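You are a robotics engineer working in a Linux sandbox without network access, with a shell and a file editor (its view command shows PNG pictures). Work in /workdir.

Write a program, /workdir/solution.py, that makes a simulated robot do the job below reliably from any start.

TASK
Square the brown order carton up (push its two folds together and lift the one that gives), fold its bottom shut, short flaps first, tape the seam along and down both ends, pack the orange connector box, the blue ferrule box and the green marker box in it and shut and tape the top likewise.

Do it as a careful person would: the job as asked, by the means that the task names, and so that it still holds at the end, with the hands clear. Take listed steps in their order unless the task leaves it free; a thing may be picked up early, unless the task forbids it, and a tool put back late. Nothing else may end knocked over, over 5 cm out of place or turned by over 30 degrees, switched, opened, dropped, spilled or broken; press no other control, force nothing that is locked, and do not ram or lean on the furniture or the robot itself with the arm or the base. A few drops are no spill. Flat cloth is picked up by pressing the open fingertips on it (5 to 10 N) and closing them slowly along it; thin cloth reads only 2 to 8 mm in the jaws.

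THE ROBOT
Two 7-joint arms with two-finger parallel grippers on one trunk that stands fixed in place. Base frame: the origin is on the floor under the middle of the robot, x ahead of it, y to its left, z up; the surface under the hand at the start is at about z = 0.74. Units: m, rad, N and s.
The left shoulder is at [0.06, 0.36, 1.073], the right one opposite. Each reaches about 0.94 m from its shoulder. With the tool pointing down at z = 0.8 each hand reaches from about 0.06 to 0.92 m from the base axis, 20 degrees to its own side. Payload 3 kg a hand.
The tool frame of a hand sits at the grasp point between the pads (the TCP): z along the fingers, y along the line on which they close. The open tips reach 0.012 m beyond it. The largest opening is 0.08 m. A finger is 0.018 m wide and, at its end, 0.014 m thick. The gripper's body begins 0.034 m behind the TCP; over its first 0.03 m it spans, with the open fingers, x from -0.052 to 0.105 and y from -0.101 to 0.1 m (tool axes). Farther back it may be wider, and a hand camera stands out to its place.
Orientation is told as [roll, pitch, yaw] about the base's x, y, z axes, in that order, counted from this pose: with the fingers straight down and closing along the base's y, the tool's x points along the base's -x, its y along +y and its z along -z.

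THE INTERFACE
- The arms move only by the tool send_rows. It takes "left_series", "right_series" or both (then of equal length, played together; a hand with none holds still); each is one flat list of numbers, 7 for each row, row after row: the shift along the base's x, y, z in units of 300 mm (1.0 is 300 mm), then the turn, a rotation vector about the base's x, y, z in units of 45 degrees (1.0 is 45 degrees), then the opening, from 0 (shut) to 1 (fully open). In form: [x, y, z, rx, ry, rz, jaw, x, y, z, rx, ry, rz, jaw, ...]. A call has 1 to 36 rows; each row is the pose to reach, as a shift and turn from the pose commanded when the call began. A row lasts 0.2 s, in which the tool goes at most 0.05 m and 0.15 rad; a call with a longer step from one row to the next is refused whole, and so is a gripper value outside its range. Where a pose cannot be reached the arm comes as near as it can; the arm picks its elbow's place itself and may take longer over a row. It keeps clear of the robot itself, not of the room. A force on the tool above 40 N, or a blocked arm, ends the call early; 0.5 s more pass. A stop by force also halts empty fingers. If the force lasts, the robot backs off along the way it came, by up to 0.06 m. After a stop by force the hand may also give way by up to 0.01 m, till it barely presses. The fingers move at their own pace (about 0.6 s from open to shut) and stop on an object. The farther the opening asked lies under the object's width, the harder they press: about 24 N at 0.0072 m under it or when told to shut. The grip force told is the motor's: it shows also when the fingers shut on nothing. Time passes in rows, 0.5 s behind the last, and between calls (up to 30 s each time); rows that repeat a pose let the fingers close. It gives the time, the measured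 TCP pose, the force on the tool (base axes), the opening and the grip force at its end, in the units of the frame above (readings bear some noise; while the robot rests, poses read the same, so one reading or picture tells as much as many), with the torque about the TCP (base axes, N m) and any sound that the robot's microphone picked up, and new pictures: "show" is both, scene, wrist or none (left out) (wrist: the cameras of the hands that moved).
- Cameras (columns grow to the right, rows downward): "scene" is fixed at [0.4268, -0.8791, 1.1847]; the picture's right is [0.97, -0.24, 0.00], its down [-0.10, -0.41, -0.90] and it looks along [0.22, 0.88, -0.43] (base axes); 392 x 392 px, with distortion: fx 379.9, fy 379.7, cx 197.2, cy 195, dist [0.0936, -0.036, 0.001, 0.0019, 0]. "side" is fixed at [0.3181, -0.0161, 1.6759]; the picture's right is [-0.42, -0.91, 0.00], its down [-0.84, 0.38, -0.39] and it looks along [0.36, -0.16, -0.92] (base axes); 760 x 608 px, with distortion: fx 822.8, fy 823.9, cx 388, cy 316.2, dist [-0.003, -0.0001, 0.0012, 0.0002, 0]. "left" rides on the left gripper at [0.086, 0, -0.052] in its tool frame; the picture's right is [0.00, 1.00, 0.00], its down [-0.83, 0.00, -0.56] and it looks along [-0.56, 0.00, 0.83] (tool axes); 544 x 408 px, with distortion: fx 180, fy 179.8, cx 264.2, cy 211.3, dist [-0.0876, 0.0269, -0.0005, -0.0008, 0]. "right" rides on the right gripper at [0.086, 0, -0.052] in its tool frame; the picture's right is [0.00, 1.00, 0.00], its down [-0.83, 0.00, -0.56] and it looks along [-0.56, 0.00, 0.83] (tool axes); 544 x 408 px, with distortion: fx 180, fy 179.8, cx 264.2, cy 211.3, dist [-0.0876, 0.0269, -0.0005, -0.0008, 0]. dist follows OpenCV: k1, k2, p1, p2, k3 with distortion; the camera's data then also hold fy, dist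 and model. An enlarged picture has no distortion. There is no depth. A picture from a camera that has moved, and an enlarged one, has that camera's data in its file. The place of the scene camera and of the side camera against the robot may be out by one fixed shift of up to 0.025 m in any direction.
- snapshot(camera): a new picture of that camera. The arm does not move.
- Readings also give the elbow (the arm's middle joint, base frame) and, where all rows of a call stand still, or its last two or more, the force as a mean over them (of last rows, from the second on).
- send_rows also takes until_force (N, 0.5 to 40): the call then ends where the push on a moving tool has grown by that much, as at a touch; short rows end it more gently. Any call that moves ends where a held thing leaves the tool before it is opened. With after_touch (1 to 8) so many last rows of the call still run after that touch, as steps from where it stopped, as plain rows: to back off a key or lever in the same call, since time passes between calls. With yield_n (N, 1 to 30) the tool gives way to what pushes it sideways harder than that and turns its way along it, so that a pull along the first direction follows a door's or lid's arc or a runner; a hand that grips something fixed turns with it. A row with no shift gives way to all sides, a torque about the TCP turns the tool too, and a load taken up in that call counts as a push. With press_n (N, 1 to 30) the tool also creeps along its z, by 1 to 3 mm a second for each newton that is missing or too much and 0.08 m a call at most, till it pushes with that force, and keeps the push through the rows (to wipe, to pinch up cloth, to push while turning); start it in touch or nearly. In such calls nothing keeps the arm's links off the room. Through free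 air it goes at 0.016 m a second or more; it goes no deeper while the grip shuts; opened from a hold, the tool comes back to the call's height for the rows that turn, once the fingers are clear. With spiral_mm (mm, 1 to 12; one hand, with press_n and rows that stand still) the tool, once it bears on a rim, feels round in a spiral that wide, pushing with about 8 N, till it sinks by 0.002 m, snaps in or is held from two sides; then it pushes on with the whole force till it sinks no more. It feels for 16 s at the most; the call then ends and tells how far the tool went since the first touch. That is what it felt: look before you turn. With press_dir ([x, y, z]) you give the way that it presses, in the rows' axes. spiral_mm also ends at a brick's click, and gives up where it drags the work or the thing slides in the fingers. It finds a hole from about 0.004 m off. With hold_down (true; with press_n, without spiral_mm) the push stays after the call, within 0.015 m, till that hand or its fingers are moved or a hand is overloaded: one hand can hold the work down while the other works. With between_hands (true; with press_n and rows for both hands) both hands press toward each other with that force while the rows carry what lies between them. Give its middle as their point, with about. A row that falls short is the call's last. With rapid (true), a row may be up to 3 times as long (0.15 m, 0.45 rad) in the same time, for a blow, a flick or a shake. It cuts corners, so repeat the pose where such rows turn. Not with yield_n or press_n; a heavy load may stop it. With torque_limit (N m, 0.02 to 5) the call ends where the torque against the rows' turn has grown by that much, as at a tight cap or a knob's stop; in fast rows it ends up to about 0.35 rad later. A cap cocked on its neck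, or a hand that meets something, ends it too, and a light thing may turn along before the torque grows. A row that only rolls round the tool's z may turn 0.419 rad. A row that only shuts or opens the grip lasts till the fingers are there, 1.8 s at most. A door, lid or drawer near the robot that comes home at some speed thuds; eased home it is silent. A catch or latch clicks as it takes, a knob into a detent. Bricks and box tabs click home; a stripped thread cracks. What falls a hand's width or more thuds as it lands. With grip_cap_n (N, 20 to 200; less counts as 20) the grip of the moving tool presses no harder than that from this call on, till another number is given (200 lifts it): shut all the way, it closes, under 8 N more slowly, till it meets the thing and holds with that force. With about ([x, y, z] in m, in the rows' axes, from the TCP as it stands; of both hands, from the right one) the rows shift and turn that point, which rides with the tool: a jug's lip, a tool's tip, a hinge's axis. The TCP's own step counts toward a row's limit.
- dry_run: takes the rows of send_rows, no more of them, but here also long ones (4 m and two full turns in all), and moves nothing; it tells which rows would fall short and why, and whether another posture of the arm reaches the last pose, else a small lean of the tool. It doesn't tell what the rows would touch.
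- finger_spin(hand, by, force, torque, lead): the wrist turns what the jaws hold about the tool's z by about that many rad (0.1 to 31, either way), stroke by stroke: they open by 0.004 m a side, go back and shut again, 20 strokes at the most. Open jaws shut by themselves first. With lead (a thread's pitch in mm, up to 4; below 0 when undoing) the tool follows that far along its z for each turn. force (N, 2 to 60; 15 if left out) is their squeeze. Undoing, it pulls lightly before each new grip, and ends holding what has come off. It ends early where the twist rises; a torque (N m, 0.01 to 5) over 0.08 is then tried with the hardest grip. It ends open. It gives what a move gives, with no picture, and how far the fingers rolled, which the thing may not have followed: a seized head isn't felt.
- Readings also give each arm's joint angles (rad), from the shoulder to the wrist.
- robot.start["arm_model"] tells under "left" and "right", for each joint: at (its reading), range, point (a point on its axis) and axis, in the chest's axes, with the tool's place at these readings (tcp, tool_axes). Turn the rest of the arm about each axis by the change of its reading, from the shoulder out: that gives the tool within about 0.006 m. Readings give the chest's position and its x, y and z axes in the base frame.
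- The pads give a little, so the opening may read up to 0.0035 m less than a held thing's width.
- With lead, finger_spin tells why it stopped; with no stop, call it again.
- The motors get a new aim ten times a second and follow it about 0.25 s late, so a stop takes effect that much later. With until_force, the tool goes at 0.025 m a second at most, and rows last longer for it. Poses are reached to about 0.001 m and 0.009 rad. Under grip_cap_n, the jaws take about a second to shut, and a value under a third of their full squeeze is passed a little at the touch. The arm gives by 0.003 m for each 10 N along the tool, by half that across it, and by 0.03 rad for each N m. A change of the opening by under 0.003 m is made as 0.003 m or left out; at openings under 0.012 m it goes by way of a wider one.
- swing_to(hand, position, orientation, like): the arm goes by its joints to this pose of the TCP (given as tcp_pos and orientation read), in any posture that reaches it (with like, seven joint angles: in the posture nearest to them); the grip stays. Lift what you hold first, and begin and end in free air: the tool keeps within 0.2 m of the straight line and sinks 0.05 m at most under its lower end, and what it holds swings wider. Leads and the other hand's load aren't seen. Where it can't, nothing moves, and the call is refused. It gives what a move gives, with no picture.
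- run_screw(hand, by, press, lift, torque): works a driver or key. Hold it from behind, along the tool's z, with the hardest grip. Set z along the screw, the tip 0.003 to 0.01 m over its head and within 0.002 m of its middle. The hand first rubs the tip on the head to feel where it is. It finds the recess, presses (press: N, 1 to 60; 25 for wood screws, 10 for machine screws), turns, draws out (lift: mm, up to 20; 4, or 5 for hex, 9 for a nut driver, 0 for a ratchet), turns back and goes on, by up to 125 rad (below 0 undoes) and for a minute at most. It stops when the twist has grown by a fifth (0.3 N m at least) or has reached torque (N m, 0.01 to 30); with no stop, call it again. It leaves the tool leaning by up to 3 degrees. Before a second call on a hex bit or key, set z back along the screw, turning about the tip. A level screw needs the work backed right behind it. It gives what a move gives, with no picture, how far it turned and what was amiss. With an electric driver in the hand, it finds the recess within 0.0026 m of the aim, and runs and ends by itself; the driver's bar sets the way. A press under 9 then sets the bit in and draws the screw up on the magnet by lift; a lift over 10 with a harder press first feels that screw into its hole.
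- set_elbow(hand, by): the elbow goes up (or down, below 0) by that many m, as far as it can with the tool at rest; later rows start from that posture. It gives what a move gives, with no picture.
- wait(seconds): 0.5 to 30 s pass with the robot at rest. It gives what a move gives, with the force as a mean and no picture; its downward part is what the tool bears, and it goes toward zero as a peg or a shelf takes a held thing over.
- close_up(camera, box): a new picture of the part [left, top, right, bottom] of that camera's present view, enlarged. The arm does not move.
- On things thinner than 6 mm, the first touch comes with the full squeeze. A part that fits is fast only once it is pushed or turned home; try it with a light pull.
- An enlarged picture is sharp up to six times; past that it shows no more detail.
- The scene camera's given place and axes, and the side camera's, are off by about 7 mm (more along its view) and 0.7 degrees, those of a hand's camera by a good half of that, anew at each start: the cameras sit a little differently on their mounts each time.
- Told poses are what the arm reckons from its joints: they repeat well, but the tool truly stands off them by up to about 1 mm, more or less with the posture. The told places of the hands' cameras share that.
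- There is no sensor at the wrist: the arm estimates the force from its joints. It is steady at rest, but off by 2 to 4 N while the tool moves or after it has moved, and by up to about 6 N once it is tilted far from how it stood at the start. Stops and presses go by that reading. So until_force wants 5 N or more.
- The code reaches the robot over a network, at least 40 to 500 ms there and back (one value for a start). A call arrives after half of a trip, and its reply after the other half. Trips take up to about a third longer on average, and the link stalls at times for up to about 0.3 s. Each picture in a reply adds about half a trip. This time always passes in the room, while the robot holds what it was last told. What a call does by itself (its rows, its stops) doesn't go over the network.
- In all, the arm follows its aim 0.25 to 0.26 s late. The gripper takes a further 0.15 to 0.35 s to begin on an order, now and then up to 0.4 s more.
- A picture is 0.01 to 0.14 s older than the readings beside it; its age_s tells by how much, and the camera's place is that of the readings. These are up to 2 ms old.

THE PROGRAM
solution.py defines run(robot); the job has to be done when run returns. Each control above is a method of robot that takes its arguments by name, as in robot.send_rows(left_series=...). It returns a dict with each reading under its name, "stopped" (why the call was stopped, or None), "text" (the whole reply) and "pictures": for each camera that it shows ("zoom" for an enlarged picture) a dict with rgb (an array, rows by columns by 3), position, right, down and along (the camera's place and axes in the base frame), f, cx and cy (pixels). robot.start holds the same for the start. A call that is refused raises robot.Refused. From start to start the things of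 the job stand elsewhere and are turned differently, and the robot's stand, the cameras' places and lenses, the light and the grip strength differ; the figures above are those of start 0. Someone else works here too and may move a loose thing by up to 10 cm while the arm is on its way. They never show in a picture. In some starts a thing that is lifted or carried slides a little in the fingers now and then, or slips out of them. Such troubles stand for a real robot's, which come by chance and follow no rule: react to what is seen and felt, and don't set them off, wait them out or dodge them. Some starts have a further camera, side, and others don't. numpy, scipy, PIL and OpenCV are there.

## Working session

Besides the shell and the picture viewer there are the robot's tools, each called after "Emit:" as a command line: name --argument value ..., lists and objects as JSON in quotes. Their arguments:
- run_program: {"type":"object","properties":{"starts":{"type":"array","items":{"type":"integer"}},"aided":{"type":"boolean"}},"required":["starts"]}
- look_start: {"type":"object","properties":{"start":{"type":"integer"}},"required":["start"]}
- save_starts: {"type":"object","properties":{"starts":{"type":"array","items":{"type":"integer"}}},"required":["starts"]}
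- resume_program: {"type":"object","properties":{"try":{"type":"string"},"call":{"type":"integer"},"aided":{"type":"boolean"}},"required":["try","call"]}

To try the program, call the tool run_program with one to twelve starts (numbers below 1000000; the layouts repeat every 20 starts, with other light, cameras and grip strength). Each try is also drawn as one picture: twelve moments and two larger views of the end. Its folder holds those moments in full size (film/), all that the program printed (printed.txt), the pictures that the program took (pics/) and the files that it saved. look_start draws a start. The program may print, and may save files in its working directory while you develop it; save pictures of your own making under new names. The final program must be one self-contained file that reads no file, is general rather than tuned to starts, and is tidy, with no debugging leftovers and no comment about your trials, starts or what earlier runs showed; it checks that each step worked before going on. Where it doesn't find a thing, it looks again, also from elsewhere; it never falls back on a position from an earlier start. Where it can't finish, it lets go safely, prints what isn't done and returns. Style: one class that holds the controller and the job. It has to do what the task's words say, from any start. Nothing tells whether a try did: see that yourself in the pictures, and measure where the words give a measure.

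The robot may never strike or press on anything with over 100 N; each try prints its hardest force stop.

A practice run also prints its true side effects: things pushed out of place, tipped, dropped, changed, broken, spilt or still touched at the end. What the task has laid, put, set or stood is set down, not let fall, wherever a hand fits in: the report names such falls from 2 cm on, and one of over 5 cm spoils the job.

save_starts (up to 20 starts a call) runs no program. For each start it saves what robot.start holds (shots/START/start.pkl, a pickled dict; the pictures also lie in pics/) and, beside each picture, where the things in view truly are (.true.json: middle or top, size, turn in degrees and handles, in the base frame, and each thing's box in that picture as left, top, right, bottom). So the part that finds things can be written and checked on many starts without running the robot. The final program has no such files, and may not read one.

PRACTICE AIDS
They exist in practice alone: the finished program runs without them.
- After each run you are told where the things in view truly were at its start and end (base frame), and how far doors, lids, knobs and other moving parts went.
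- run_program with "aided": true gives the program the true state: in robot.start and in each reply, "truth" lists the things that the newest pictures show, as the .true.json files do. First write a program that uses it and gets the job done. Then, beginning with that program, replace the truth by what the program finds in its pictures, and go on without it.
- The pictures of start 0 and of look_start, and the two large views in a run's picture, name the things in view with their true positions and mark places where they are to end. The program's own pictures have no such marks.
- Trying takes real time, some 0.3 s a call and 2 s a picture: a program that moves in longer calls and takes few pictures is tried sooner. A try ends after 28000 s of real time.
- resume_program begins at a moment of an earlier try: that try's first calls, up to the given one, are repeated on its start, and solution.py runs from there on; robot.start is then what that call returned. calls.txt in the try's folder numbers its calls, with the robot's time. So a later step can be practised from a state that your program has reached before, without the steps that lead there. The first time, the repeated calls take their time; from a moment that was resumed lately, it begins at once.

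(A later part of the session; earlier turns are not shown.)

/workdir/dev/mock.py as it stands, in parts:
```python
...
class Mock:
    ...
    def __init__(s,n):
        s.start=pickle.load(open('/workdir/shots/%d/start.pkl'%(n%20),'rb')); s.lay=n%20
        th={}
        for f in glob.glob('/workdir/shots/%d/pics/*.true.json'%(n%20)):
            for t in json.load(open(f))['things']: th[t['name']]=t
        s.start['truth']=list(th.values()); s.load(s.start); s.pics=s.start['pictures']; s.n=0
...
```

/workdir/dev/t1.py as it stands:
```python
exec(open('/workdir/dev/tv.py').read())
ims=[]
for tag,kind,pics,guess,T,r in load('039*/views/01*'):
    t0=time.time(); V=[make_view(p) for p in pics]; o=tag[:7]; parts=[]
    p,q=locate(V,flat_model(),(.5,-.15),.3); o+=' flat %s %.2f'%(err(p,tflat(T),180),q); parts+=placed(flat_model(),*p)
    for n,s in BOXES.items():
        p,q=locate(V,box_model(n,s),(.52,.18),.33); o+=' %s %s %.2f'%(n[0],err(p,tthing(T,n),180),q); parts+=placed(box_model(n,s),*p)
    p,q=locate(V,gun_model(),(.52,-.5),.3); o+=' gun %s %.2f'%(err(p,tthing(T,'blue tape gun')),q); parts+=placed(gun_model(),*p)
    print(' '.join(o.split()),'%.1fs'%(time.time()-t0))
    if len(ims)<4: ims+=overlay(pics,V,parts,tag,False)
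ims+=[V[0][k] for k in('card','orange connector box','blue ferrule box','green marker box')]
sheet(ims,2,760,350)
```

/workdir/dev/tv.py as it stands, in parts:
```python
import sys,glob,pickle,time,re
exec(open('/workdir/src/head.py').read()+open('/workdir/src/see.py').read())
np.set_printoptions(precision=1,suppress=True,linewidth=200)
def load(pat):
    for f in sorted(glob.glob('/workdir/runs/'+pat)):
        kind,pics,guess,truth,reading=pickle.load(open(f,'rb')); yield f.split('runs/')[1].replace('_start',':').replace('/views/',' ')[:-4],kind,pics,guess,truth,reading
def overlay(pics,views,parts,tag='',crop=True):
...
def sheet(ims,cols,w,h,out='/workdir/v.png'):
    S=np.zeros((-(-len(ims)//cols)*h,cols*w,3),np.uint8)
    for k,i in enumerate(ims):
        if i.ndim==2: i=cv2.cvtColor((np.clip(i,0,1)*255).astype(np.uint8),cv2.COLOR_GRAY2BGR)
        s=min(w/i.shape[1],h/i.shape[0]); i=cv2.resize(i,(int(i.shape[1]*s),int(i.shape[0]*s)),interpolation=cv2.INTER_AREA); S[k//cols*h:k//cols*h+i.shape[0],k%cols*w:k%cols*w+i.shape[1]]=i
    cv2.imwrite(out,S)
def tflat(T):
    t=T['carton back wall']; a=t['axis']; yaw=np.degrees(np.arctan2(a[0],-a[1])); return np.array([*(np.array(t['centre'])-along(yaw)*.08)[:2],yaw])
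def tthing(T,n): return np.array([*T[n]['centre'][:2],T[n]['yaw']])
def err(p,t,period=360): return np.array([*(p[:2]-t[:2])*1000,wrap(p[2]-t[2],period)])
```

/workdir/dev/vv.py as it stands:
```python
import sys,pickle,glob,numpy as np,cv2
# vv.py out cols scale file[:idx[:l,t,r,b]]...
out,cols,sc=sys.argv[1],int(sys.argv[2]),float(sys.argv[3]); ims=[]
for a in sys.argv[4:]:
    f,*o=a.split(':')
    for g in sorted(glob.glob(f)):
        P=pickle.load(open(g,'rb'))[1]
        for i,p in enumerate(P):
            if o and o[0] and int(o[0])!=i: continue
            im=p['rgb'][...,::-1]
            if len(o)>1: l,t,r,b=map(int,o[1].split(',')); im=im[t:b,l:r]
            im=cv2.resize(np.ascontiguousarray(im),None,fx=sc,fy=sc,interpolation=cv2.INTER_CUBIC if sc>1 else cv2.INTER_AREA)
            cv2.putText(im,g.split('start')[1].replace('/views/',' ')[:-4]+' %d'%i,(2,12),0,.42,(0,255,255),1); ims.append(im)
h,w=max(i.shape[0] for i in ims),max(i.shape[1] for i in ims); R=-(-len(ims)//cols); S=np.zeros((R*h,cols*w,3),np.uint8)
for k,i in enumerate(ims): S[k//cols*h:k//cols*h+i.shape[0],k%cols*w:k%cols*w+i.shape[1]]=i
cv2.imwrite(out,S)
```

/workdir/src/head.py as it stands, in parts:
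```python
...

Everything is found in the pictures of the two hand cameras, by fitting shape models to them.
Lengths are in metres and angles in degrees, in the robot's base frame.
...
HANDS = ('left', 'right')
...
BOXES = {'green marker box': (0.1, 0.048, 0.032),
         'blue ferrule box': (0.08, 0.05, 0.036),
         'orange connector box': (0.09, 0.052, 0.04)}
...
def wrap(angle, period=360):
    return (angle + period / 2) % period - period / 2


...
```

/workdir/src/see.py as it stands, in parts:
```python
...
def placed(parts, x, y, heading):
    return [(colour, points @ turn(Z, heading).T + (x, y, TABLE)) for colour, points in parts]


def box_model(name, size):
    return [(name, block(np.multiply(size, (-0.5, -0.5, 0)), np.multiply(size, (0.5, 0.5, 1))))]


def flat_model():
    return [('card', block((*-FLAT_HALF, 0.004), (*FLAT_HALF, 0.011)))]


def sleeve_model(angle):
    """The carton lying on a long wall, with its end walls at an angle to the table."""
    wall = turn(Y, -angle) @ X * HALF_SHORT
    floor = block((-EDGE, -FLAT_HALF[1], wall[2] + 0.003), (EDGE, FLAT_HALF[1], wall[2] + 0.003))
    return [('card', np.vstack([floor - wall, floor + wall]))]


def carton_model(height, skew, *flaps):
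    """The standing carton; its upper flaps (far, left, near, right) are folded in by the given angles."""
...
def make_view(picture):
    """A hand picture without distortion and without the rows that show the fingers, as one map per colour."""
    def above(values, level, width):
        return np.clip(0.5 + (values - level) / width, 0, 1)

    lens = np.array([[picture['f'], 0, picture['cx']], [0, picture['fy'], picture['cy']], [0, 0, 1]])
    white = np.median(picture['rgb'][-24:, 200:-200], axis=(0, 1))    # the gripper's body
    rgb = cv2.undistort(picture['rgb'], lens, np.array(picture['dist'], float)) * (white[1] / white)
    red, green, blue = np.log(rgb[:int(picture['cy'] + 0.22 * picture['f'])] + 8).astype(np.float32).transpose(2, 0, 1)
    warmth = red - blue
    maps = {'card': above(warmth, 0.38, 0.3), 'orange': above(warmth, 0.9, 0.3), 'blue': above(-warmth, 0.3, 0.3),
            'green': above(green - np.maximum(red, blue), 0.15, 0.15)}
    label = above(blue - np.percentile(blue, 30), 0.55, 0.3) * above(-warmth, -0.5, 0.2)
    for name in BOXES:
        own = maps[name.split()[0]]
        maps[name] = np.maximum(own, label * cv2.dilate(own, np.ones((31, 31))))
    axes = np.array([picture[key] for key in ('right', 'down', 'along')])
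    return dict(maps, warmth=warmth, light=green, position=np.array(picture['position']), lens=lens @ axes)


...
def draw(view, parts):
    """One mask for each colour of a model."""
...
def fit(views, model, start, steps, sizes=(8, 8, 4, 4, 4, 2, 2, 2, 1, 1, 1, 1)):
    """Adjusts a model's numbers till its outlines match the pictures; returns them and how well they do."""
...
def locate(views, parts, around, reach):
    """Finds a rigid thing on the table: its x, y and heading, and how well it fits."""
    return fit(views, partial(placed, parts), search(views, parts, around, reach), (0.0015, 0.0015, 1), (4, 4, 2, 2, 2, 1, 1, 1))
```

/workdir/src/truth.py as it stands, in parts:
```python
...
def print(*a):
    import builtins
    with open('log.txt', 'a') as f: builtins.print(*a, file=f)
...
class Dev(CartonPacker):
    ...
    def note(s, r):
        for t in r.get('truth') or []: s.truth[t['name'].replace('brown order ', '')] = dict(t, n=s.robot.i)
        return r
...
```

View /workdir/v.png

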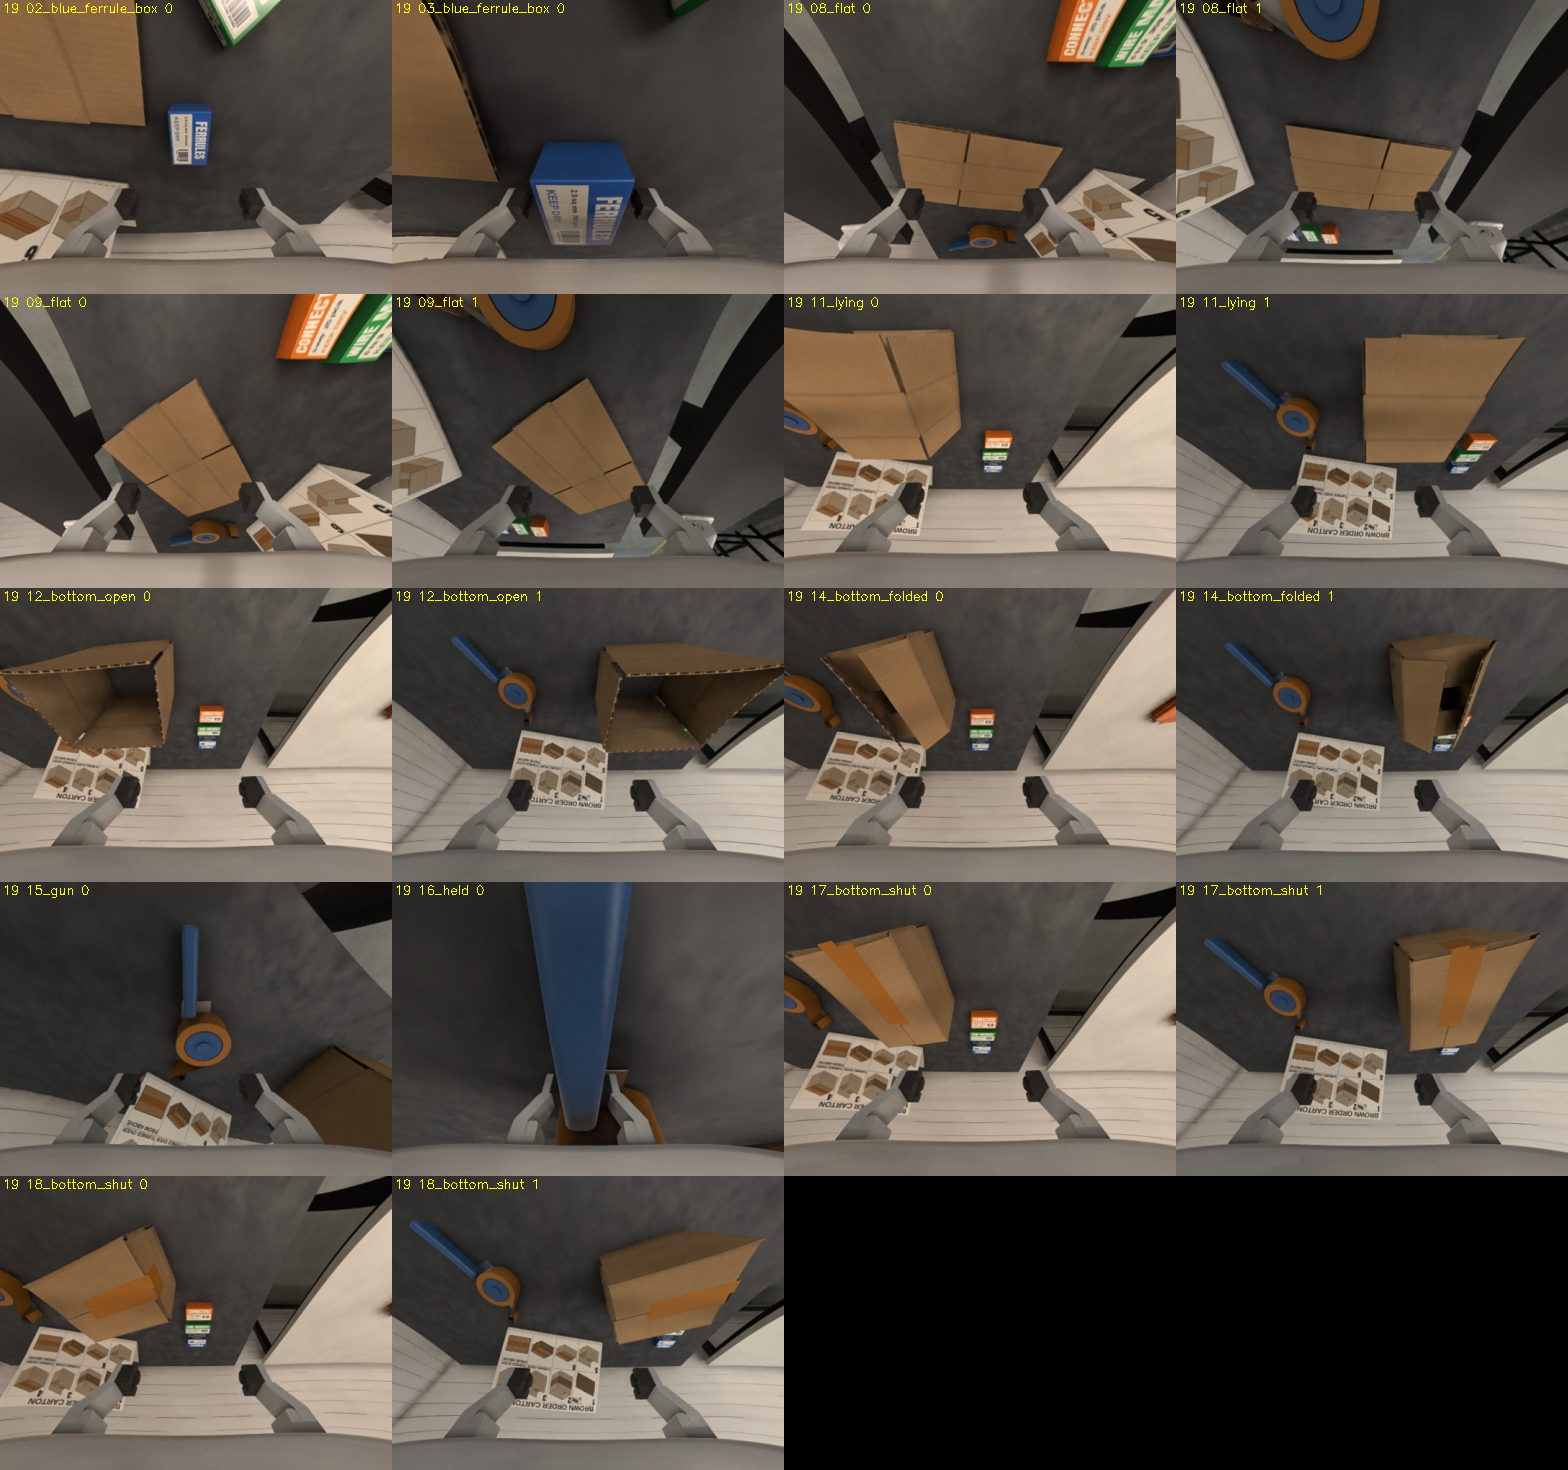

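```bash
cd /workdir && cat > dev/t4.py <<'E'
exec(open('/workdir/dev/tv.py').read())
np.set_printoptions(precision=2)
def chans(p):
    K=np.array([[p['f'],0,p['cx']],[0,p['fy'],p['cy']],[0,0,1]]); white=np.median(p['rgb'][-24:,200:-200],axis=(0,1))
    rgb=cv2.undistort(p['rgb'],K,np.array(p['dist'],float))*(white[1]/white); return np.log(rgb[:int(p['cy']+.22*p['f'])]+8),white
for s in range(20):
    st=pickle.load(open('/workdir/shots/%d/start.pkl'%s,'rb'))
    import json
    T={}
    for f in glob.glob('/workdir/shots/%d/pics/*.true.json'%s):
        j=json.load(open(f))
        for t in (j if isinstance(j,list) else j['things']): T[t['name'].replace('brown order ','')]=t
    for h in HANDS:
        p=st['pictures'][h]; v=make_view(p); L,white=chans(p); w=L[...,0]-L[...,2]; o='%2d %s white %s'%(s,h[0],white)
        try: m=draw(v,placed(flat_model(),*tflat(T)))['card']
        except KeyError: continue
        i=cv2.erode(m,np.ones((9,9)))>0; out=(cv2.dilate(m,np.ones((31,31)))>cv2.dilate(m,np.ones((11,11))))
        if i.sum()>300: o+=' card w %s g %.0f | table w %s g %.0f'%(np.percentile(w[i],[5,50,95]),np.exp(np.median(L[...,1][i]))-8,np.percentile(w[out],[10,50,80]),np.exp(np.median(L[...,1][out]))-8)
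        print(o)
E
python dev/t4.py
```

```text
 0 l white [108. 104.  98.] card w [0.51 0.55 0.58] g 94 | table w [-0.05 -0.02  0.01] g 52
 0 r white [124. 116. 105.] card w [0.48 0.53 0.55] g 95 | table w [-0.05 -0.03 -0.02] g 51
 1 l white [134. 130. 125.] card w [0.5  0.54 0.57] g 109 | table w [-0.05 -0.02  0.01] g 58
 1 r white [134. 132. 126.] card w [0.51 0.54 0.57] g 96 | table w [-0.05 -0.02 -0.  ] g 53
 2 l white [133. 142. 142.] card w [0.51 0.55 0.57] g 105 | table w [-0.06 -0.02 -0.01] g 52
 2 r white [120.  121.  117.5] card w [0.48 0.51 0.53] g 101 | table w [-0.07 -0.05 -0.04] g 50
 3 l white [169. 168. 166.] card w [0.52 0.55 0.57] g 128 | table w [-0.05 -0.02 -0.  ] g 64
 3 r white [148. 141. 133.] card w [0.49 0.52 0.54] g 109 | table w [-0.05 -0.04 -0.03] g 57
 4 l white [200. 192. 181.] card w [0.48 0.5  0.53] g 121 | table w [-0.09 -0.05  0.08] g 64
 4 r white [160. 147. 136.] card w [0.5  0.53 0.57] g 116 | table w [-0.04 -0.02  0.  ] g 67
 5 l white [156. 153. 150.] card w [0.55 0.59 0.62] g 113 | table w [0.   0.03 0.05] g 56
 5 r white [163. 154. 143.] card w [0.48 0.51 0.53] g 114 | table w [-0.06 -0.04 -0.02] g 58
 6 l white [135. 130. 128.] card w [0.46 0.51 0.53] g 113 | table w [-0.08 -0.05 -0.03] g 57
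 6 r white [121. 113. 108.] card w [0.47 0.5  0.52] g 90 | table w [-0.08 -0.05 -0.03] g 45
 7 l white [151. 145. 138.] card w [0.5  0.53 0.55] g 116 | table w [-0.05 -0.03 -0.01] g 59
 7 r white [167. 162. 156.] card w [0.46 0.52 0.55] g 134 | table w [-0.05 -0.02 -0.01] g 72
 8 l white [94. 86. 79.] card w [0.52 0.56 0.59] g 70 | table w [-0.04 -0.01  0.01] g 33
 8 r white [135. 136. 130.] card w [0.49 0.53 0.56] g 103 | table w [-0.07 -0.03 -0.02] g 55
 9 l white [163. 155. 145.] card w [0.56 0.59 0.62] g 126 | table w [0.01 0.03 0.06] g 68
 9 r white [160. 147. 132.] card w [0.47 0.52 0.56] g 121 | table w [-0.04 -0.02  0.01] g 64
10 l white [138. 132. 121.] card w [0.52 0.56 0.59] g 105 | table w [-0.02 -0.    0.01] g 52
10 r white [146. 144. 138.] card w [0.54 0.57 0.6 ] g 116 | table w [-0.01  0.01  0.03] g 62
11 l white [135. 132. 128.] card w [0.49 0.53 0.56] g 126 | table w [-0.05 -0.02 -0.  ] g 62
11 r white [158. 146. 132.] card w [0.49 0.52 0.54] g 109 | table w [-0.05 -0.02 -0.01] g 54
12 l white [131. 121. 110.] card w [0.53 0.57 0.6 ] g 101 | table w [-0.01  0.01  0.03] g 50
12 r white [171. 157. 136.] card w [0.48 0.51 0.54] g 102 | table w [-0.07 -0.04 -0.02] g 52
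13 l white [141. 137. 132.] card w [0.5  0.53 0.57] g 120 | table w [-0.06 -0.03 -0.01] g 62
13 r white [148. 143. 133.] card w [0.47 0.51 0.54] g 117 | table w [-0.07 -0.04 -0.02] g 60
14 l white [115. 113. 110.] card w [0.49 0.57 0.59] g 91 | table w [-0.02  0.    0.02] g 49
14 r white [126. 120. 112.] card w [0.49 0.53 0.57] g 97 | table w [-0.05 -0.02  0.01] g 57
15 l white [155. 146. 135.] card w [0.52 0.55 0.57] g 114 | table w [-0.04 -0.01  0.  ] g 58
15 r white [153. 147. 138.] card w [0.49 0.52 0.54] g 114 | table w [-0.06 -0.03  0.02] g 62
16 l white [148. 148. 145.] card w [0.47 0.5  0.52] g 123 | table w [-0.09 -0.06 -0.05] g 64
16 r white [145. 138. 133.] card w [0.16 0.5  0.54] g 115 | table w [-0.08 -0.05 -0.03] g 60
17 l white [122. 116. 113.] card w [0.48 0.52 0.54] g 100 | table w [-0.07 -0.05 -0.02] g 49
17 r white [135. 129. 127.] card w [0.48 0.51 0.53] g 107 | table w [-0.07 -0.04 -0.02] g 57
18 l white [143. 129. 110.] card w [0.49 0.53 0.57] g 77 | table w [-0.06 -0.02  0.02] g 41
18 r white [126. 117. 104.] card w [0.5  0.54 0.59] g 98 | table w [-0.05 -0.01  0.01] g 55
19 l white [141. 132. 123.] card w [0.53 0.56 0.58] g 99 | table w [-0.03  0.01  0.03] g 52
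19 r white [129. 123. 115.] card w [0.5  0.52 0.55] g 91 | table w [-0.06 -0.03 -0.01] g 48
```

```bash
cd /workdir && python dev/vv.py v.png 6 0.95 'runs/039_start{4}/views/0[234]*' 'runs/039_start4/views/0[234]*::130,60,400,330' 'runs/039_start3/views/0[234]*::130,60,400,330' 'runs/042_start38/views/0[2-7]*::130,60,400,330' 'runs/042_start12/views/0[2-7]*::130,60,400,330' 'runs/042_start12/views/[23]*box*::130,60,400,330'
```

```text
(no output)
```

View /workdir/v.png

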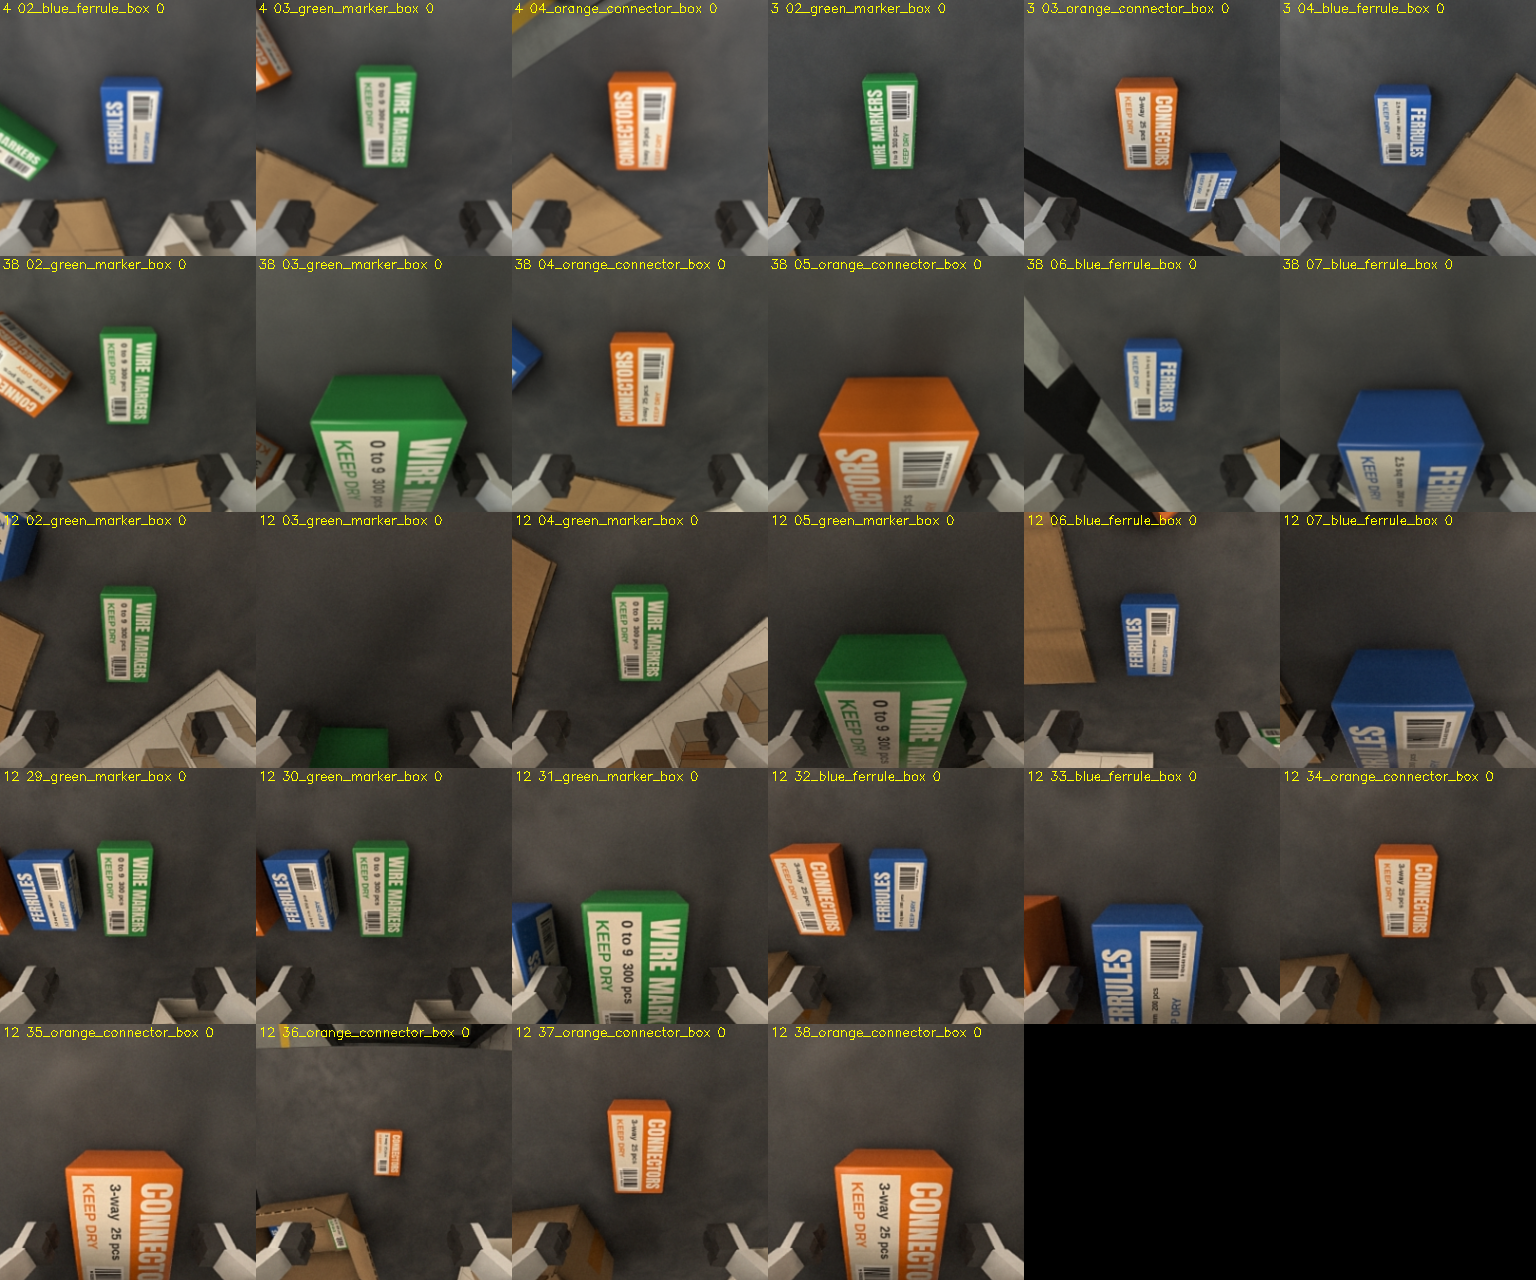

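```bash
cd /workdir && cat dev/slips.py; python dev/slips.py 2>&1 | tail -30; grep -h "left the tool" runs/*/log.txt | cut -c1-220 | sort | uniq | head -40
```

```text
import pickle,sys,glob,os,numpy as np
for d in sorted(glob.glob('/workdir/runs/*')):
    fs=sorted(glob.glob(d+'/rep/*.pkl'),key=lambda f:int(os.path.basename(f)[:-4]))
    if not fs or int(os.path.basename(d)[:3])<int(sys.argv[1]): continue
    held={}; out=[]
    for f in fs:
        live=not os.path.islink(f)
        try: n,r=pickle.load(open(f,'rb'))
        except Exception: continue
        if not isinstance(r,dict) or 't' not in r: continue
        for h in('left','right'):
            w,g=r[h+'_grip_width'],r[h+'_grasp_force']
            slip='left the tool' in (r['stopped'] or '') and h in r['stopped']
            if w>.015 and g>10 and not slip:
                if h not in held: held[h]=(r['t'],w)
            elif h in held:
                if live: out.append('%s w%.3f %.1fs%s'%(h[0],held[h][1],r['t']-held[h][0],' SLIP w%.3f g%.0f z%.2f'%(w,g,r[h+'_tcp_pos'][2]) if slip else ''))
                del held[h]
    if out: print(os.path.basename(d),' | '.join(out))
Traceback (most recent call last):
  File "/workdir/dev/slips.py", line 4, in <module>
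    if not fs or int(os.path.basename(d)[:3])<int(sys.argv[1]): continue
                                                  ~~~~~~~~^^^
IndexError: list index out of range
  stop: stopped in row 1 (right hand): the held thing left the tool; the commanded pose is now the
  stop: stopped in row 10 (right hand): the held thing left the tool; the commanded pose is now th
  stop: stopped in row 36 (right hand): the held thing left the tool; the commanded pose is now th
  stop: stopped in row 4 (left hand): the held thing left the tool; the commanded pose is now the 
  stop: stopped in row 5 (left hand): the held thing left the tool; the commanded pose is now the 
  stop: stopped in row 7 (right hand): the held thing left the tool; the commanded pose is now the
#10 t14 park_box<clear_work_place |l p[0.757 0.146 0.812] e[ -43.3 -178.7  -40.1] w0.0 g28 M[ 0.1 -0.1 -0.1] stopped in row 5 (left hand): the held thing left the tool; the commanded pose is now the measured one
#18 t37 park_box<clear_work_place |l p[0.339 0.228 0.816] e[-300.8  -97.3  -40.5] w0.0 g34 M[ 0.  -0.2 -0. ] stopped in row 3 (left hand): the held thing left the tool; the commanded pose is now the measured one
#191 t419 pack<<module> |l p[0.636 0.322 0.949] e[173.1 206.4 155.2] stopped in row 6 (left hand): the held thing left the tool; the commanded pose is now the measured one
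#20 t29 park_box<clear_work_place |l p[0.482 0.161 0.82 ] e[-238.5 -163.7  -40.3] w0.0 g22 M[ 0.  -0.1  0.1] stopped in row 4 (left hand): the held thing left the tool; the commanded pose is now the measured one
#26 t36 park_box<clear_work_place |l p[0.604 0.12  0.816] e[-116.4 -205.5  -40.3] stopped in row 5 (left hand): the held thing left the tool; the commanded pose is now the measured one
```

```bash
cd /workdir && python dev/slips.py 16 2>&1 | cut -c1-330 | tail -50
```

```text
020_start18 l w0.046 4.4s | l w0.049 4.5s
022_start11 l w0.046 5.4s | l w0.051 4.8s | l w0.049 4.6s
022_start12 l w0.047 4.0s | l w0.051 4.6s | l w0.049 5.1s
022_start15 l w0.047 5.6s | l w0.051 4.6s | l w0.049 3.3s
022_start38 l w0.047 4.4s | l w0.051 4.4s | l w0.049 4.8s
022_start4 l w0.047 4.3s | l w0.051 4.9s | l w0.049 1.5s SLIP w0.002 g0 z0.82
022_start6 l w0.047 4.6s | l w0.051 3.6s | l w0.049 3.6s
030_start12 r w0.022 13.2s SLIP w0.000 g26 z1.04
032_start12 r w0.022 11.8s SLIP w0.000 g26 z1.13
033_start12 r w0.022 1.6s
034_start32 l w0.047 4.3s | l w0.051 4.9s | l w0.049 1.6s SLIP w0.036 g0 z0.82
034_start38 l w0.047 4.2s | l w0.051 4.2s | l w0.049 4.8s
035_start32 l w0.047 4.1s | l w0.051 4.7s | l w0.049 4.8s
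035_start38 l w0.046 4.0s | l w0.051 4.0s | l w0.049 4.4s
036_start32 r w0.022 92.5s
037_start32 r w0.022 10.1s SLIP w0.000 g19 z1.13
038_start38 r w0.022 91.7s | l w0.046 8.1s | l w0.048 7.9s | l w0.051 8.0s
039_start10 l w0.047 4.4s | l w0.051 3.9s | l w0.049 4.0s
039_start12 l w0.047 1.8s SLIP w0.000 g28 z0.81 | l w0.047 3.6s | l w0.049 4.6s | l w0.051 3.8s
039_start13 l w0.047 3.5s | l w0.049 3.8s | l w0.051 4.0s
039_start17 l w0.046 4.6s | l w0.051 4.8s | l w0.049 1.3s SLIP w0.000 g34 z0.82 | l w0.049 4.4s
039_start19 l w0.049 4.7s | l w0.046 3.9s | l w0.051 3.7s
039_start3 l w0.047 3.7s | l w0.051 4.1s | l w0.049 4.0s
039_start38 l w0.047 3.8s | l w0.051 3.8s | l w0.049 4.2s
039_start4 l w0.049 3.4s | l w0.047 3.8s | l w0.051 4.0s
040_start17 l w0.046 4.5s | l w0.051 4.8s | l w0.049 4.0s | r w0.022 34.1s
040_start19 l w0.049 4.6s | l w0.046 3.9s
040_start38 l w0.047 4.0s | l w0.051 3.9s | l w0.049 4.0s | r w0.022 33.9s
042_start12 l w0.047 4.1s | l w0.049 1.5s SLIP w0.008 g0 z0.82 | l w0.049 4.6s | l w0.051 3.8s | r w0.022 34.7s | r w0.022 35.1s | l w0.046 5.4s | l w0.048 5.2s | l w0.051 1.7s SLIP w0.011 g0 z0.95 | l w0.051 5.0s | r w0.022 35.1s | r w0.022 34.5s
042_start17 l w0.046 4.2s | l w0.051 1.4s SLIP w0.000 g22 z0.82 | l w0.051 4.8s | l w0.049 4.0s | r w0.022 34.6s | r w0.022 37.3s
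042_start19 l w0.049 5.4s | l w0.047 4.0s | l w0.051 3.6s | r w0.022 35.4s | r w0.022 35.5s | l w0.046 4.9s | l w0.048 5.7s | l w0.051 4.9s | r w0.022 35.3s | r w0.022 35.3s
042_start38 l w0.047 4.0s | l w0.051 3.8s | l w0.049 4.1s | r w0.022 34.4s | r w0.022 34.9s
043_start19 r w0.022 39.9s
```

```bash
cd /workdir && python - <<'E'
import re
s=open('src/see.py').read()
old=s[s.index("    maps = {'card'"):s.index("    axes = np.array")]
new='''    maps = {'orange': above(warmth, 0.85, 0.3), 'blue': above(-warmth, 0.3, 0.3),
            'green': above(green - np.maximum(red, blue), 0.15, 0.15)}
    maps['card'] = above(warmth, 0.3, 0.3) - above(warmth, 1.2, 0.3) / 2
    label = above(blue - np.percentile(blue, 30), 0.45, 0.3) * above(-warmth, -0.35, 0.2)
    for name in BOXES:
        own = maps[name.split()[0]]
        whole = np.minimum(own + label * cv2.dilate(own, np.ones((25, 25))), 1)
        maps[name] = cv2.morphologyEx(whole, cv2.MORPH_CLOSE, np.ones((5, 5)))
'''
s=s.replace(old,new); open('src/see.py','w').write(s)
E
python dev/t1.py
cat > dev/t5.py <<'E'
exec(open('/workdir/dev/tv.py').read())
ims=[]
for tag,kind,pics,guess,T,r in load('0[34][9023]*/views/*box*'):
    V=[make_view(p) for p in pics]; m=box_model(kind,BOXES[kind]); t=tthing(T,kind); z=r['left_tcp_pos'][2]
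    if z<.8: p,q=fit(V,partial(placed,m),(*guess[0][:2],guess[1]),(0.001,0.001,1),(4,4,2,2,1,1))
    else: p,q=locate(V,m,guess[0],.12)
    e=err(p,t,180); print(tag[:18],'z%.2f'%z,e,'%.2f'%q, end=' | ' if len(ims)%3<2 else '\n')
    ims+=overlay(pics,V,placed(m,*p),tag)
E
python dev/t5.py
```

```text
039:10 flat [-3. 2. -0.3] 0.78 g [-3.7 7.1 0.1] 0.65 b [-3.3 7.2 -5.7] 0.55 o [-6.5 -1.7 0.9] 0.52 gun [ 1. -0.5 -5.2] 0.65 0.6s
039:12 flat [-2.3 -0.1 0.6] 0.81 g [ 2.1 3. -0.3] 0.84 b [-1.2 0.3 5.4] 0.78 o [-2.6 0.8 2.9] 0.63 gun [ 6. -2.2 -1.1] 0.73 0.6s
039:13 flat [-1. 1. 0.7] 0.87 g [ 1.1 1.4 -0.4] 0.96 b [-2.1 1.8 0.2] 0.94 o [-2.2 -1.7 -1.1] 0.84 gun [ 2.9 -0.3 -0.8] 0.77 0.5s
039:17 flat [1. 0.1 0.9] 0.73 g [-2.9 -0.4 1. ] 0.93 b [ 4.1 -1. 0. ] 0.97 o [ 1.1 -2.5 -0.3] 0.66 gun [ 3.5 2.8 -0.2] 0.81 0.6s
039:19 flat [-1.8 0.8 0.1] 0.79 g [-2.2 3.9 0.9] 0.87 b [-2.2 5.5 -1.9] 0.82 o [-4.4 -0.1 2.4] 0.50 gun [1.1 0.1 0.1] 0.70 0.5s
039:3 0 flat [ 3.3 -2.9 0.8] 0.77 g [-0.2 -4.2 0.6] 0.95 b [ 0.8 -6.7 0.3] 0.89 o [ 1.5 -5.8 0.9] 0.63 gun [ 5.1 2.1 -0.3] 0.70 0.6s
039:38 flat [-5.1 -3.6 0.3] 0.70 g [-0.3 1.1 0.6] 0.90 b [-6.4 -0.3 0.7] 0.88 o [-4.7 1.1 1.4] 0.77 gun [ 2.7 -6. -0.9] 0.80 0.6s
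039:4 0 flat [-3.2 -2.7 1.1] 0.74 g [0.9 1.7 2.4] 0.78 b [1.8 2.4 6.1] 0.76 o [-5.3 -4.9 -2.4] 0.52 gun [ 0.9 2.1 -7.5] 0.66 0.5s
039:10 02_green_ma z0.87 [-8.6 -0.4 -0.3] 1.00 | 039:10 03_orange_c z0.87 [-5.6  4.3 -0.2] 0.96 | 039:10 04_blue_fer z0.87 [-6.8  4.1 -0.9] 1.00
039:12 02_green_ma z0.87 [-1.6  0.2 -1.1] 0.92 | 039:12 03_green_ma z1.04 [-2.2  0.8 -0.2] 1.00 | 039:12 04_green_ma z0.87 [-1.6 -0.1 -0.6] 0.91
039:12 05_blue_fer z0.87 [-1.  -1.5 -0.2] 0.97 | 039:12 06_orange_c z0.87 [-0.7 -0.7  0. ] 0.97 | 039:13 02_green_ma z0.87 [ 2.8  2.5 -0.1] 0.95
039:13 03_blue_fer z0.87 [ 4.   0.2 -0.4] 0.95 | 039:13 04_orange_c z0.87 [ 3.3 -0.6 -0.8] 0.95 | 039:17 02_green_ma z0.87 [ 0.5 -0.6 -0.2] 0.89
039:17 03_orange_c z0.87 [ 2.   1.8 -0.1] 0.67 | 039:17 04_blue_fer z0.87 [ 1.4  1.7 -0.1] 0.93 | 039:17 05_blue_fer z1.04 [ 1.9 -0.6  0.1] 0.99
039:17 06_blue_fer z0.87 [1.2 1.2 0.5] 0.95 | 039:19 02_blue_fer z0.87 [-3.6 -1.3 -0.8] 1.00 | 039:19 03_green_ma z0.87 [ 3.9  3.2 -0. ] 0.99
039:19 04_orange_c z0.87 [-0.6  2.9 -0.2] 0.96 | 039:3 02_green_mar z0.87 [-2.5 -3.8  1. ] 0.97 | 039:3 03_orange_co z0.87 [-2.1  0.8  0.5] 0.95
039:3 04_blue_ferr z0.87 [-2.4  0.7 -0.3] 0.99 | 039:38 02_green_ma z0.87 [-0.1  2.4 -0.1] 0.80 | 039:38 03_orange_c z0.87 [-1.5  2.  -0.7] 0.96
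039:38 04_blue_fer z0.87 [-0.8  2.  -0.1] 0.91 | 039:4 02_blue_ferr z0.87 [ 0.5  6.5 -1.8] 0.51 | 039:4 03_green_mar z0.87 [-5.2  5.7  1.1] 0.58
039:4 04_orange_co z0.87 [-6.6  2.2 -1.2] 0.80 | 040:12 02_green_ma z0.87 [-1.3  0.5 -0.2] 0.89 | 040:17 02_green_ma z0.87 [ 0.3 -0.8 -0.2] 0.89
040:17 03_orange_c z0.87 [ 1.7  1.7 -0.3] 0.67 | 040:17 04_blue_fer z0.87 [ 1.6  1.2 -0.1] 0.95 | 040:19 02_blue_fer z0.87 [-2.6 -1.4 -0.5] 1.00
040:19 03_green_ma z0.87 [3.8 3.4 0. ] 0.99 | 040:19 04_orange_c z0.87 [-0.2  2.7 -0.3] 0.96 | 040:38 02_green_ma z0.87 [-0.8  1.9 -0.4] 0.83
040:38 03_orange_c z0.87 [-1.1  1.8 -0.8] 0.95 | 040:38 04_blue_fer z0.87 [-0.8  1.5 -0.9] 0.90 | 042:12 02_green_ma z0.87 [-1.5  0.1 -1.1] 0.90
042:12 03_green_ma z0.76 [-19.3  60.1  -0.4] 0.00 | 042:12 04_green_ma z0.87 [-1.4  0.3  0.4] 0.88 | 042:12 05_green_ma z0.76 [-0.7 -0.   1.4] 0.95
042:12 06_blue_fer z0.87 [-1.2 -1.2 -0.1] 0.96 | 042:12 07_blue_fer z0.77 [ 0.  -1.6 -0. ] 0.91 | 042:12 08_blue_fer z1.04 [-3.  -2.8 -0.5] 1.00
042:12 09_blue_fer z0.87 [-0.8 -2.2 -0.4] 0.96 | 042:12 10_blue_fer z0.76 [ 0.4 -2.3 -0. ] 0.89 | 042:12 11_orange_c z0.87 [-0.1 -0.2  0.1] 0.98
042:12 12_orange_c z0.77 [-0.5 -1.7  0.3] 0.96 | 042:12 29_green_ma z0.87 [-0.9  1.2  0.2] 0.94 | 042:12 30_green_ma z0.87 [-1.   0.5 -0. ] 0.89
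042:12 31_green_ma z0.77 [-0.7  0.2  0.6] 0.77 | 042:12 32_blue_fer z0.87 [-1.   0.6 -0.1] 0.94 | 042:12 33_blue_fer z0.77 [-1.3 -1.   0.1] 0.89
042:12 34_orange_c z0.87 [-1.   0.1 -0.5] 1.00 | 042:12 35_orange_c z0.78 [-0.5 -1.   0. ] 0.89 | 042:12 36_orange_c z1.04 [ 1.1  1.5 -1. ] 0.90
042:12 37_orange_c z0.87 [-0.3  0.4 -0.2] 0.99 | 042:12 38_orange_c z0.78 [-0.8 -0.7 -0.3] 0.91 | 042:17 02_green_ma z0.87 [ 0.2 -1.  -0.2] 0.94
042:17 03_green_ma z0.76 [-0.4  0.3 -3. ] 0.42 | 042:17 04_orange_c z0.87 [ 2.5  1.7 -0.6] 0.69 | 042:17 05_orange_c z0.77 [ 2.6  2.9 -0.3] 0.46
042:17 06_orange_c z1.04 [ 3.1 -1.   1. ] 0.78 | 042:17 07_orange_c z0.87 [2.7 1.7 1. ] 0.70 | 042:17 08_orange_c z0.77 [ 3.   2.2 -0.2] 0.45
042:17 09_blue_fer z0.87 [ 1.2  1.7 -0.2] 0.97 | 042:17 10_blue_fer z0.76 [ 2.   2.5 -0. ] 0.58 | 042:17 27_green_ma z0.87 [ 1.5 -0.1 -0.1] 0.95
042:17 28_green_ma z0.87 [ 1.6 -0.1  0.1] 0.91 | 042:17 29_green_ma z0.87 [ 1.5 -0.2  0. ] 0.91 | 042:17 30_green_ma z0.87 [ 1.6  0.3 -0.1] 0.94
042:17 31_green_ma z0.87 [ 1.5 -0.2 -0.2] 0.94 | 042:19 02_blue_fer z0.87 [-2.4 -1.9 -0.4] 0.99 | 042:19 03_blue_fer z0.77 [-1.6 -0.6 -0. ] 0.99
042:19 04_green_ma z0.87 [ 3.9  3.3 -0.3] 0.99 | 042:19 05_green_ma z0.76 [ 3.2  1.9 -0. ] 0.95 | 042:19 06_orange_c z0.87 [-0.3  2.6 -0.1] 0.96
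042:19 07_orange_c z0.77 [-0.3  2.1 -0.6] 0.90 | 042:19 25_green_ma z0.87 [ 0.5  3.6 -0.2] 0.98 | 042:19 26_green_ma z0.87 [0.1 3.1 0.2] 0.97
042:19 27_green_ma z0.87 [ 0.3  3.3 -0.1] 0.97 | 042:19 28_green_ma z0.77 [0.9 2.4 0.6] 0.99 | 042:19 29_blue_fer z0.87 [ 0.3  4.4 -0. ] 1.00
042:19 30_blue_fer z0.78 [ 0.4  3.2 -0.4] 1.00 | 042:19 31_orange_c z0.87 [0.2 2.7 0.1] 0.99 | 042:19 32_orange_c z0.78 [0.7 1.2 0.2] 0.99
042:38 02_green_ma z0.87 [-0.4  2.2 -0.1] 0.80 | 042:38 03_green_ma z0.76 [-0.7  2.2 -1.1] 0.77 | 042:38 04_orange_c z0.87 [-1.6  2.1  0.1] 0.97
042:38 05_orange_c z0.77 [-0.2  2.1  1.4] 0.97 | 042:38 06_blue_fer z0.87 [-1.   1.3 -1.7] 0.89 | 042:38 07_blue_fer z0.77 [-0.6  1.2 -0.8] 0.91
042:38 24_green_ma z0.87 [-1.   1.6 -0.1] 0.80 | 042:38 25_green_ma z0.87 [-1.1  2.1 -0. ] 0.81 | 042:38 26_green_ma z0.87 [-0.9  2.3  0.1] 0.81
042:38 27_green_ma z0.87 [-0.6  1.7 -0.1] 0.80 | 042:38 28_green_ma z0.87 [-1.1  1.8 -0.1] 0.78 | 043:19 02_blue_fer z0.87 [-2.4 -1.9 -0.4] 0.99
043:19 03_blue_fer z0.77 [-1.6 -0.6 -0. ] 0.99 | 043:19 04_green_ma z0.87 [ 3.9  3.3 -0.3] 0.99 | 043:19 05_green_ma z0.76 [ 3.2  1.9 -0. ] 0.95
043:19 06_orange_c z0.87 [-0.3  2.6 -0.1] 0.96 | 043:19 07_orange_c z0.77 [-0.3  2.1 -0.6] 0.90 | 
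```

```bash
cd /workdir && cat > dev/t6.py <<'E'
exec(open('/workdir/dev/tv.py').read())
SH={'bottom open':(0,0),'bottom folded':(95,43),'bottom shut':(90,90),'top open':(0,0),'top spread':(-44,-44),'top shorts in':(56,-44),'top folded':(90,41),'top shut':(90,90)}
def tcart(T,shape):
    l,r=(np.array(T['carton %s wall'%k]['centre']) for k in('left','right')); h=np.degrees(np.arctan2(*(r-l)[1::-1]))
    return np.array([*((l+r)/2)[:2],h if shape=='lying' else wrap(h-45,180)+45])
ims=[]
if __name__=='__main__':
  for tag,kind,pics,guess,T,r in load(sys.argv[1]):
    if kind not in SH and kind not in('lying','flat'): continue
    t0=time.time(); V=[make_view(p) for p in pics]; g=(*guess[0][:2],guess[1])
    if kind=='flat':
        m=partial(placed,flat_model()); p,q=fit(V,m,g,(.0015,.0015,.7)); t=tflat(T)
    elif kind=='lying':
        m=lambda x,y,h,a: placed(sleeve_model(a),x,y,h); p,q=fit(V,m,(*g,60),(.0015,.0015,.7,1)); t=tcart(T,kind)
    else:
        H=guess[2]; m=lambda x,y,h,s,*f: placed(carton_model(H,s,*f),x,y,h); p,q=fit(V,m,(*g,0,*SH[kind]*2),(.0015,.0015,.7,1,2,2,2,2)); t=tcart(T,kind)
    print(tag[:24],err(p,t,180),np.round(p[3:]).astype(int),'%.2f %.1fs'%(q,time.time()-t0), 'kw%d'%T['carton back wall']['now'] if 'now' in T['carton back wall'] else '')
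    ims+=overlay(pics,V,m(*p),tag)
  sheet(ims[:36],6,260,220)
E
python dev/t6.py '039*/views/*' | grep -v flat; python dev/t6.py '042_start12/views/*'
```

```text
039:10 08_lying [-6.6 -1.9 -0.1] [63] 0.57 0.1s kw119
039:10 09_bottom_open [-2.4 -1.6 -1.1] [ -6 -10 -11   1  -4] 0.69 0.2s kw96
039:12 09_lying [-2.5  0.2  0.7] [63] 0.77 0.1s kw119
039:12 10_bottom_open [-0.2  0.4 -0.4] [ -6  -9 -11   0   2] 0.79 0.2s kw96
039:13 07_lying [-1.4 -1.2 -0.2] [60] 0.71 0.1s kw120
039:13 08_bottom_open [ 1.9  0.1 -0.8] [ -7   1 -11  -2   3] 0.83 0.2s kw97
039:17 09_lying [3.2 0.9 0.7] [57] 0.57 0.0s kw120
039:17 10_bottom_open [5.6 0.3 0.6] [-8  9 -9  5  9] 0.77 0.2s kw97
039:3 07_lying [ 5.1 -3.8  0.7] [60] 0.60 0.0s kw119
039:3 08_bottom_open [ 6.6 -3.3 -0.6] [ -7   3 -12  -2   6] 0.78 0.2s kw96
039:38 07_lying [-5.9 -0.3  0.3] [62] 0.85 0.1s kw120
039:38 08_bottom_open [-2.9  0.9 -0.1] [ -6 -10 -11  -2  -1] 0.78 0.1s kw97
039:4 07_lying [-5.3 -1.9 -0.5] [59] 0.57 0.1s kw120
039:4 08_bottom_open [-3.2 -1.7 -2.5] [ -5   3 -11   0   4] 0.72 0.1s kw97
042:12 13_flat [-0.2  1.5  0.3] [] 0.62 0.1s kw178
042:12 14_flat [-0.2  3.8  0.2] [] 0.50 0.1s kw178
042:12 15_lying [-2.8  0.1  0.1] [63] 0.78 0.0s kw119
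042:12 16_bottom_open [-0.3  0.3 -0.8] [ -6  -9 -11  -1   2] 0.77 0.1s kw96
042:12 17_bottom_open [8.3 1.9 0.3] [ -9   3  -5 -12   1] 0.54 0.2s kw105
042:12 18_bottom_folded [-2.1 -0.2 -0.3] [-3 75 37 79 42] 0.78 0.1s kw92
042:12 21_bottom_shut [-1.4  2.4 -1.7] [-3 83 90 82 85] 0.78 0.2s kw92
042:12 22_bottom_shut [-1.8  1.1 -0.8] [-2 82 86 81 86] 0.72 0.2s kw92
042:12 23_bottom_shut [-1.   2.3 -0.7] [-2 83 88 82 85] 0.77 0.1s kw92
042:12 26_bottom_shut [-1.7  2.2 -0.7] [-2 83 88 83 85] 0.77 0.1s kw92
042:12 27_top_open [ 2.3 -0.2 -0.1] [ 2  2 -5 -3  2] 0.81 0.1s kw92
042:12 28_top_spread [2.7 3.1 0.3] [  1 -50 -41 -46 -46] 0.66 0.2s kw92
042:12 39_top_spread [2.2 3.1 0.2] [  2 -48 -41 -45 -46] 0.66 0.1s kw92
042:12 40_top_shorts_in [-0.3  2.7 -0.1] [  1  56 -41  56 -46] 0.69 0.1s kw92
042:12 41_top_folded [-1.7  0.1  0. ] [ 2 76 37 78 40] 0.81 0.1s kw92
042:12 42_top_folded [ 0.2  0.  -0.4] [ 2 80 37 85 40] 0.78 0.1s kw92
042:12 45_top_shut [-0.8  1.7 -0.7] [ 2 87 85 85 89] 0.71 0.1s kw92
042:12 46_top_shut [-0.6  0.4 -1.3] [ 3 81 86 87 90] 0.68 0.1s kw92
042:12 47_top_shut [-0.9  2.5 -0.5] [ 2 86 86 85 87] 0.78 0.1s kw92
042:12 50_top_shut [-0.3  2.1 -1.1] [ 2 87 84 85 87] 0.73 0.1s kw92
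```

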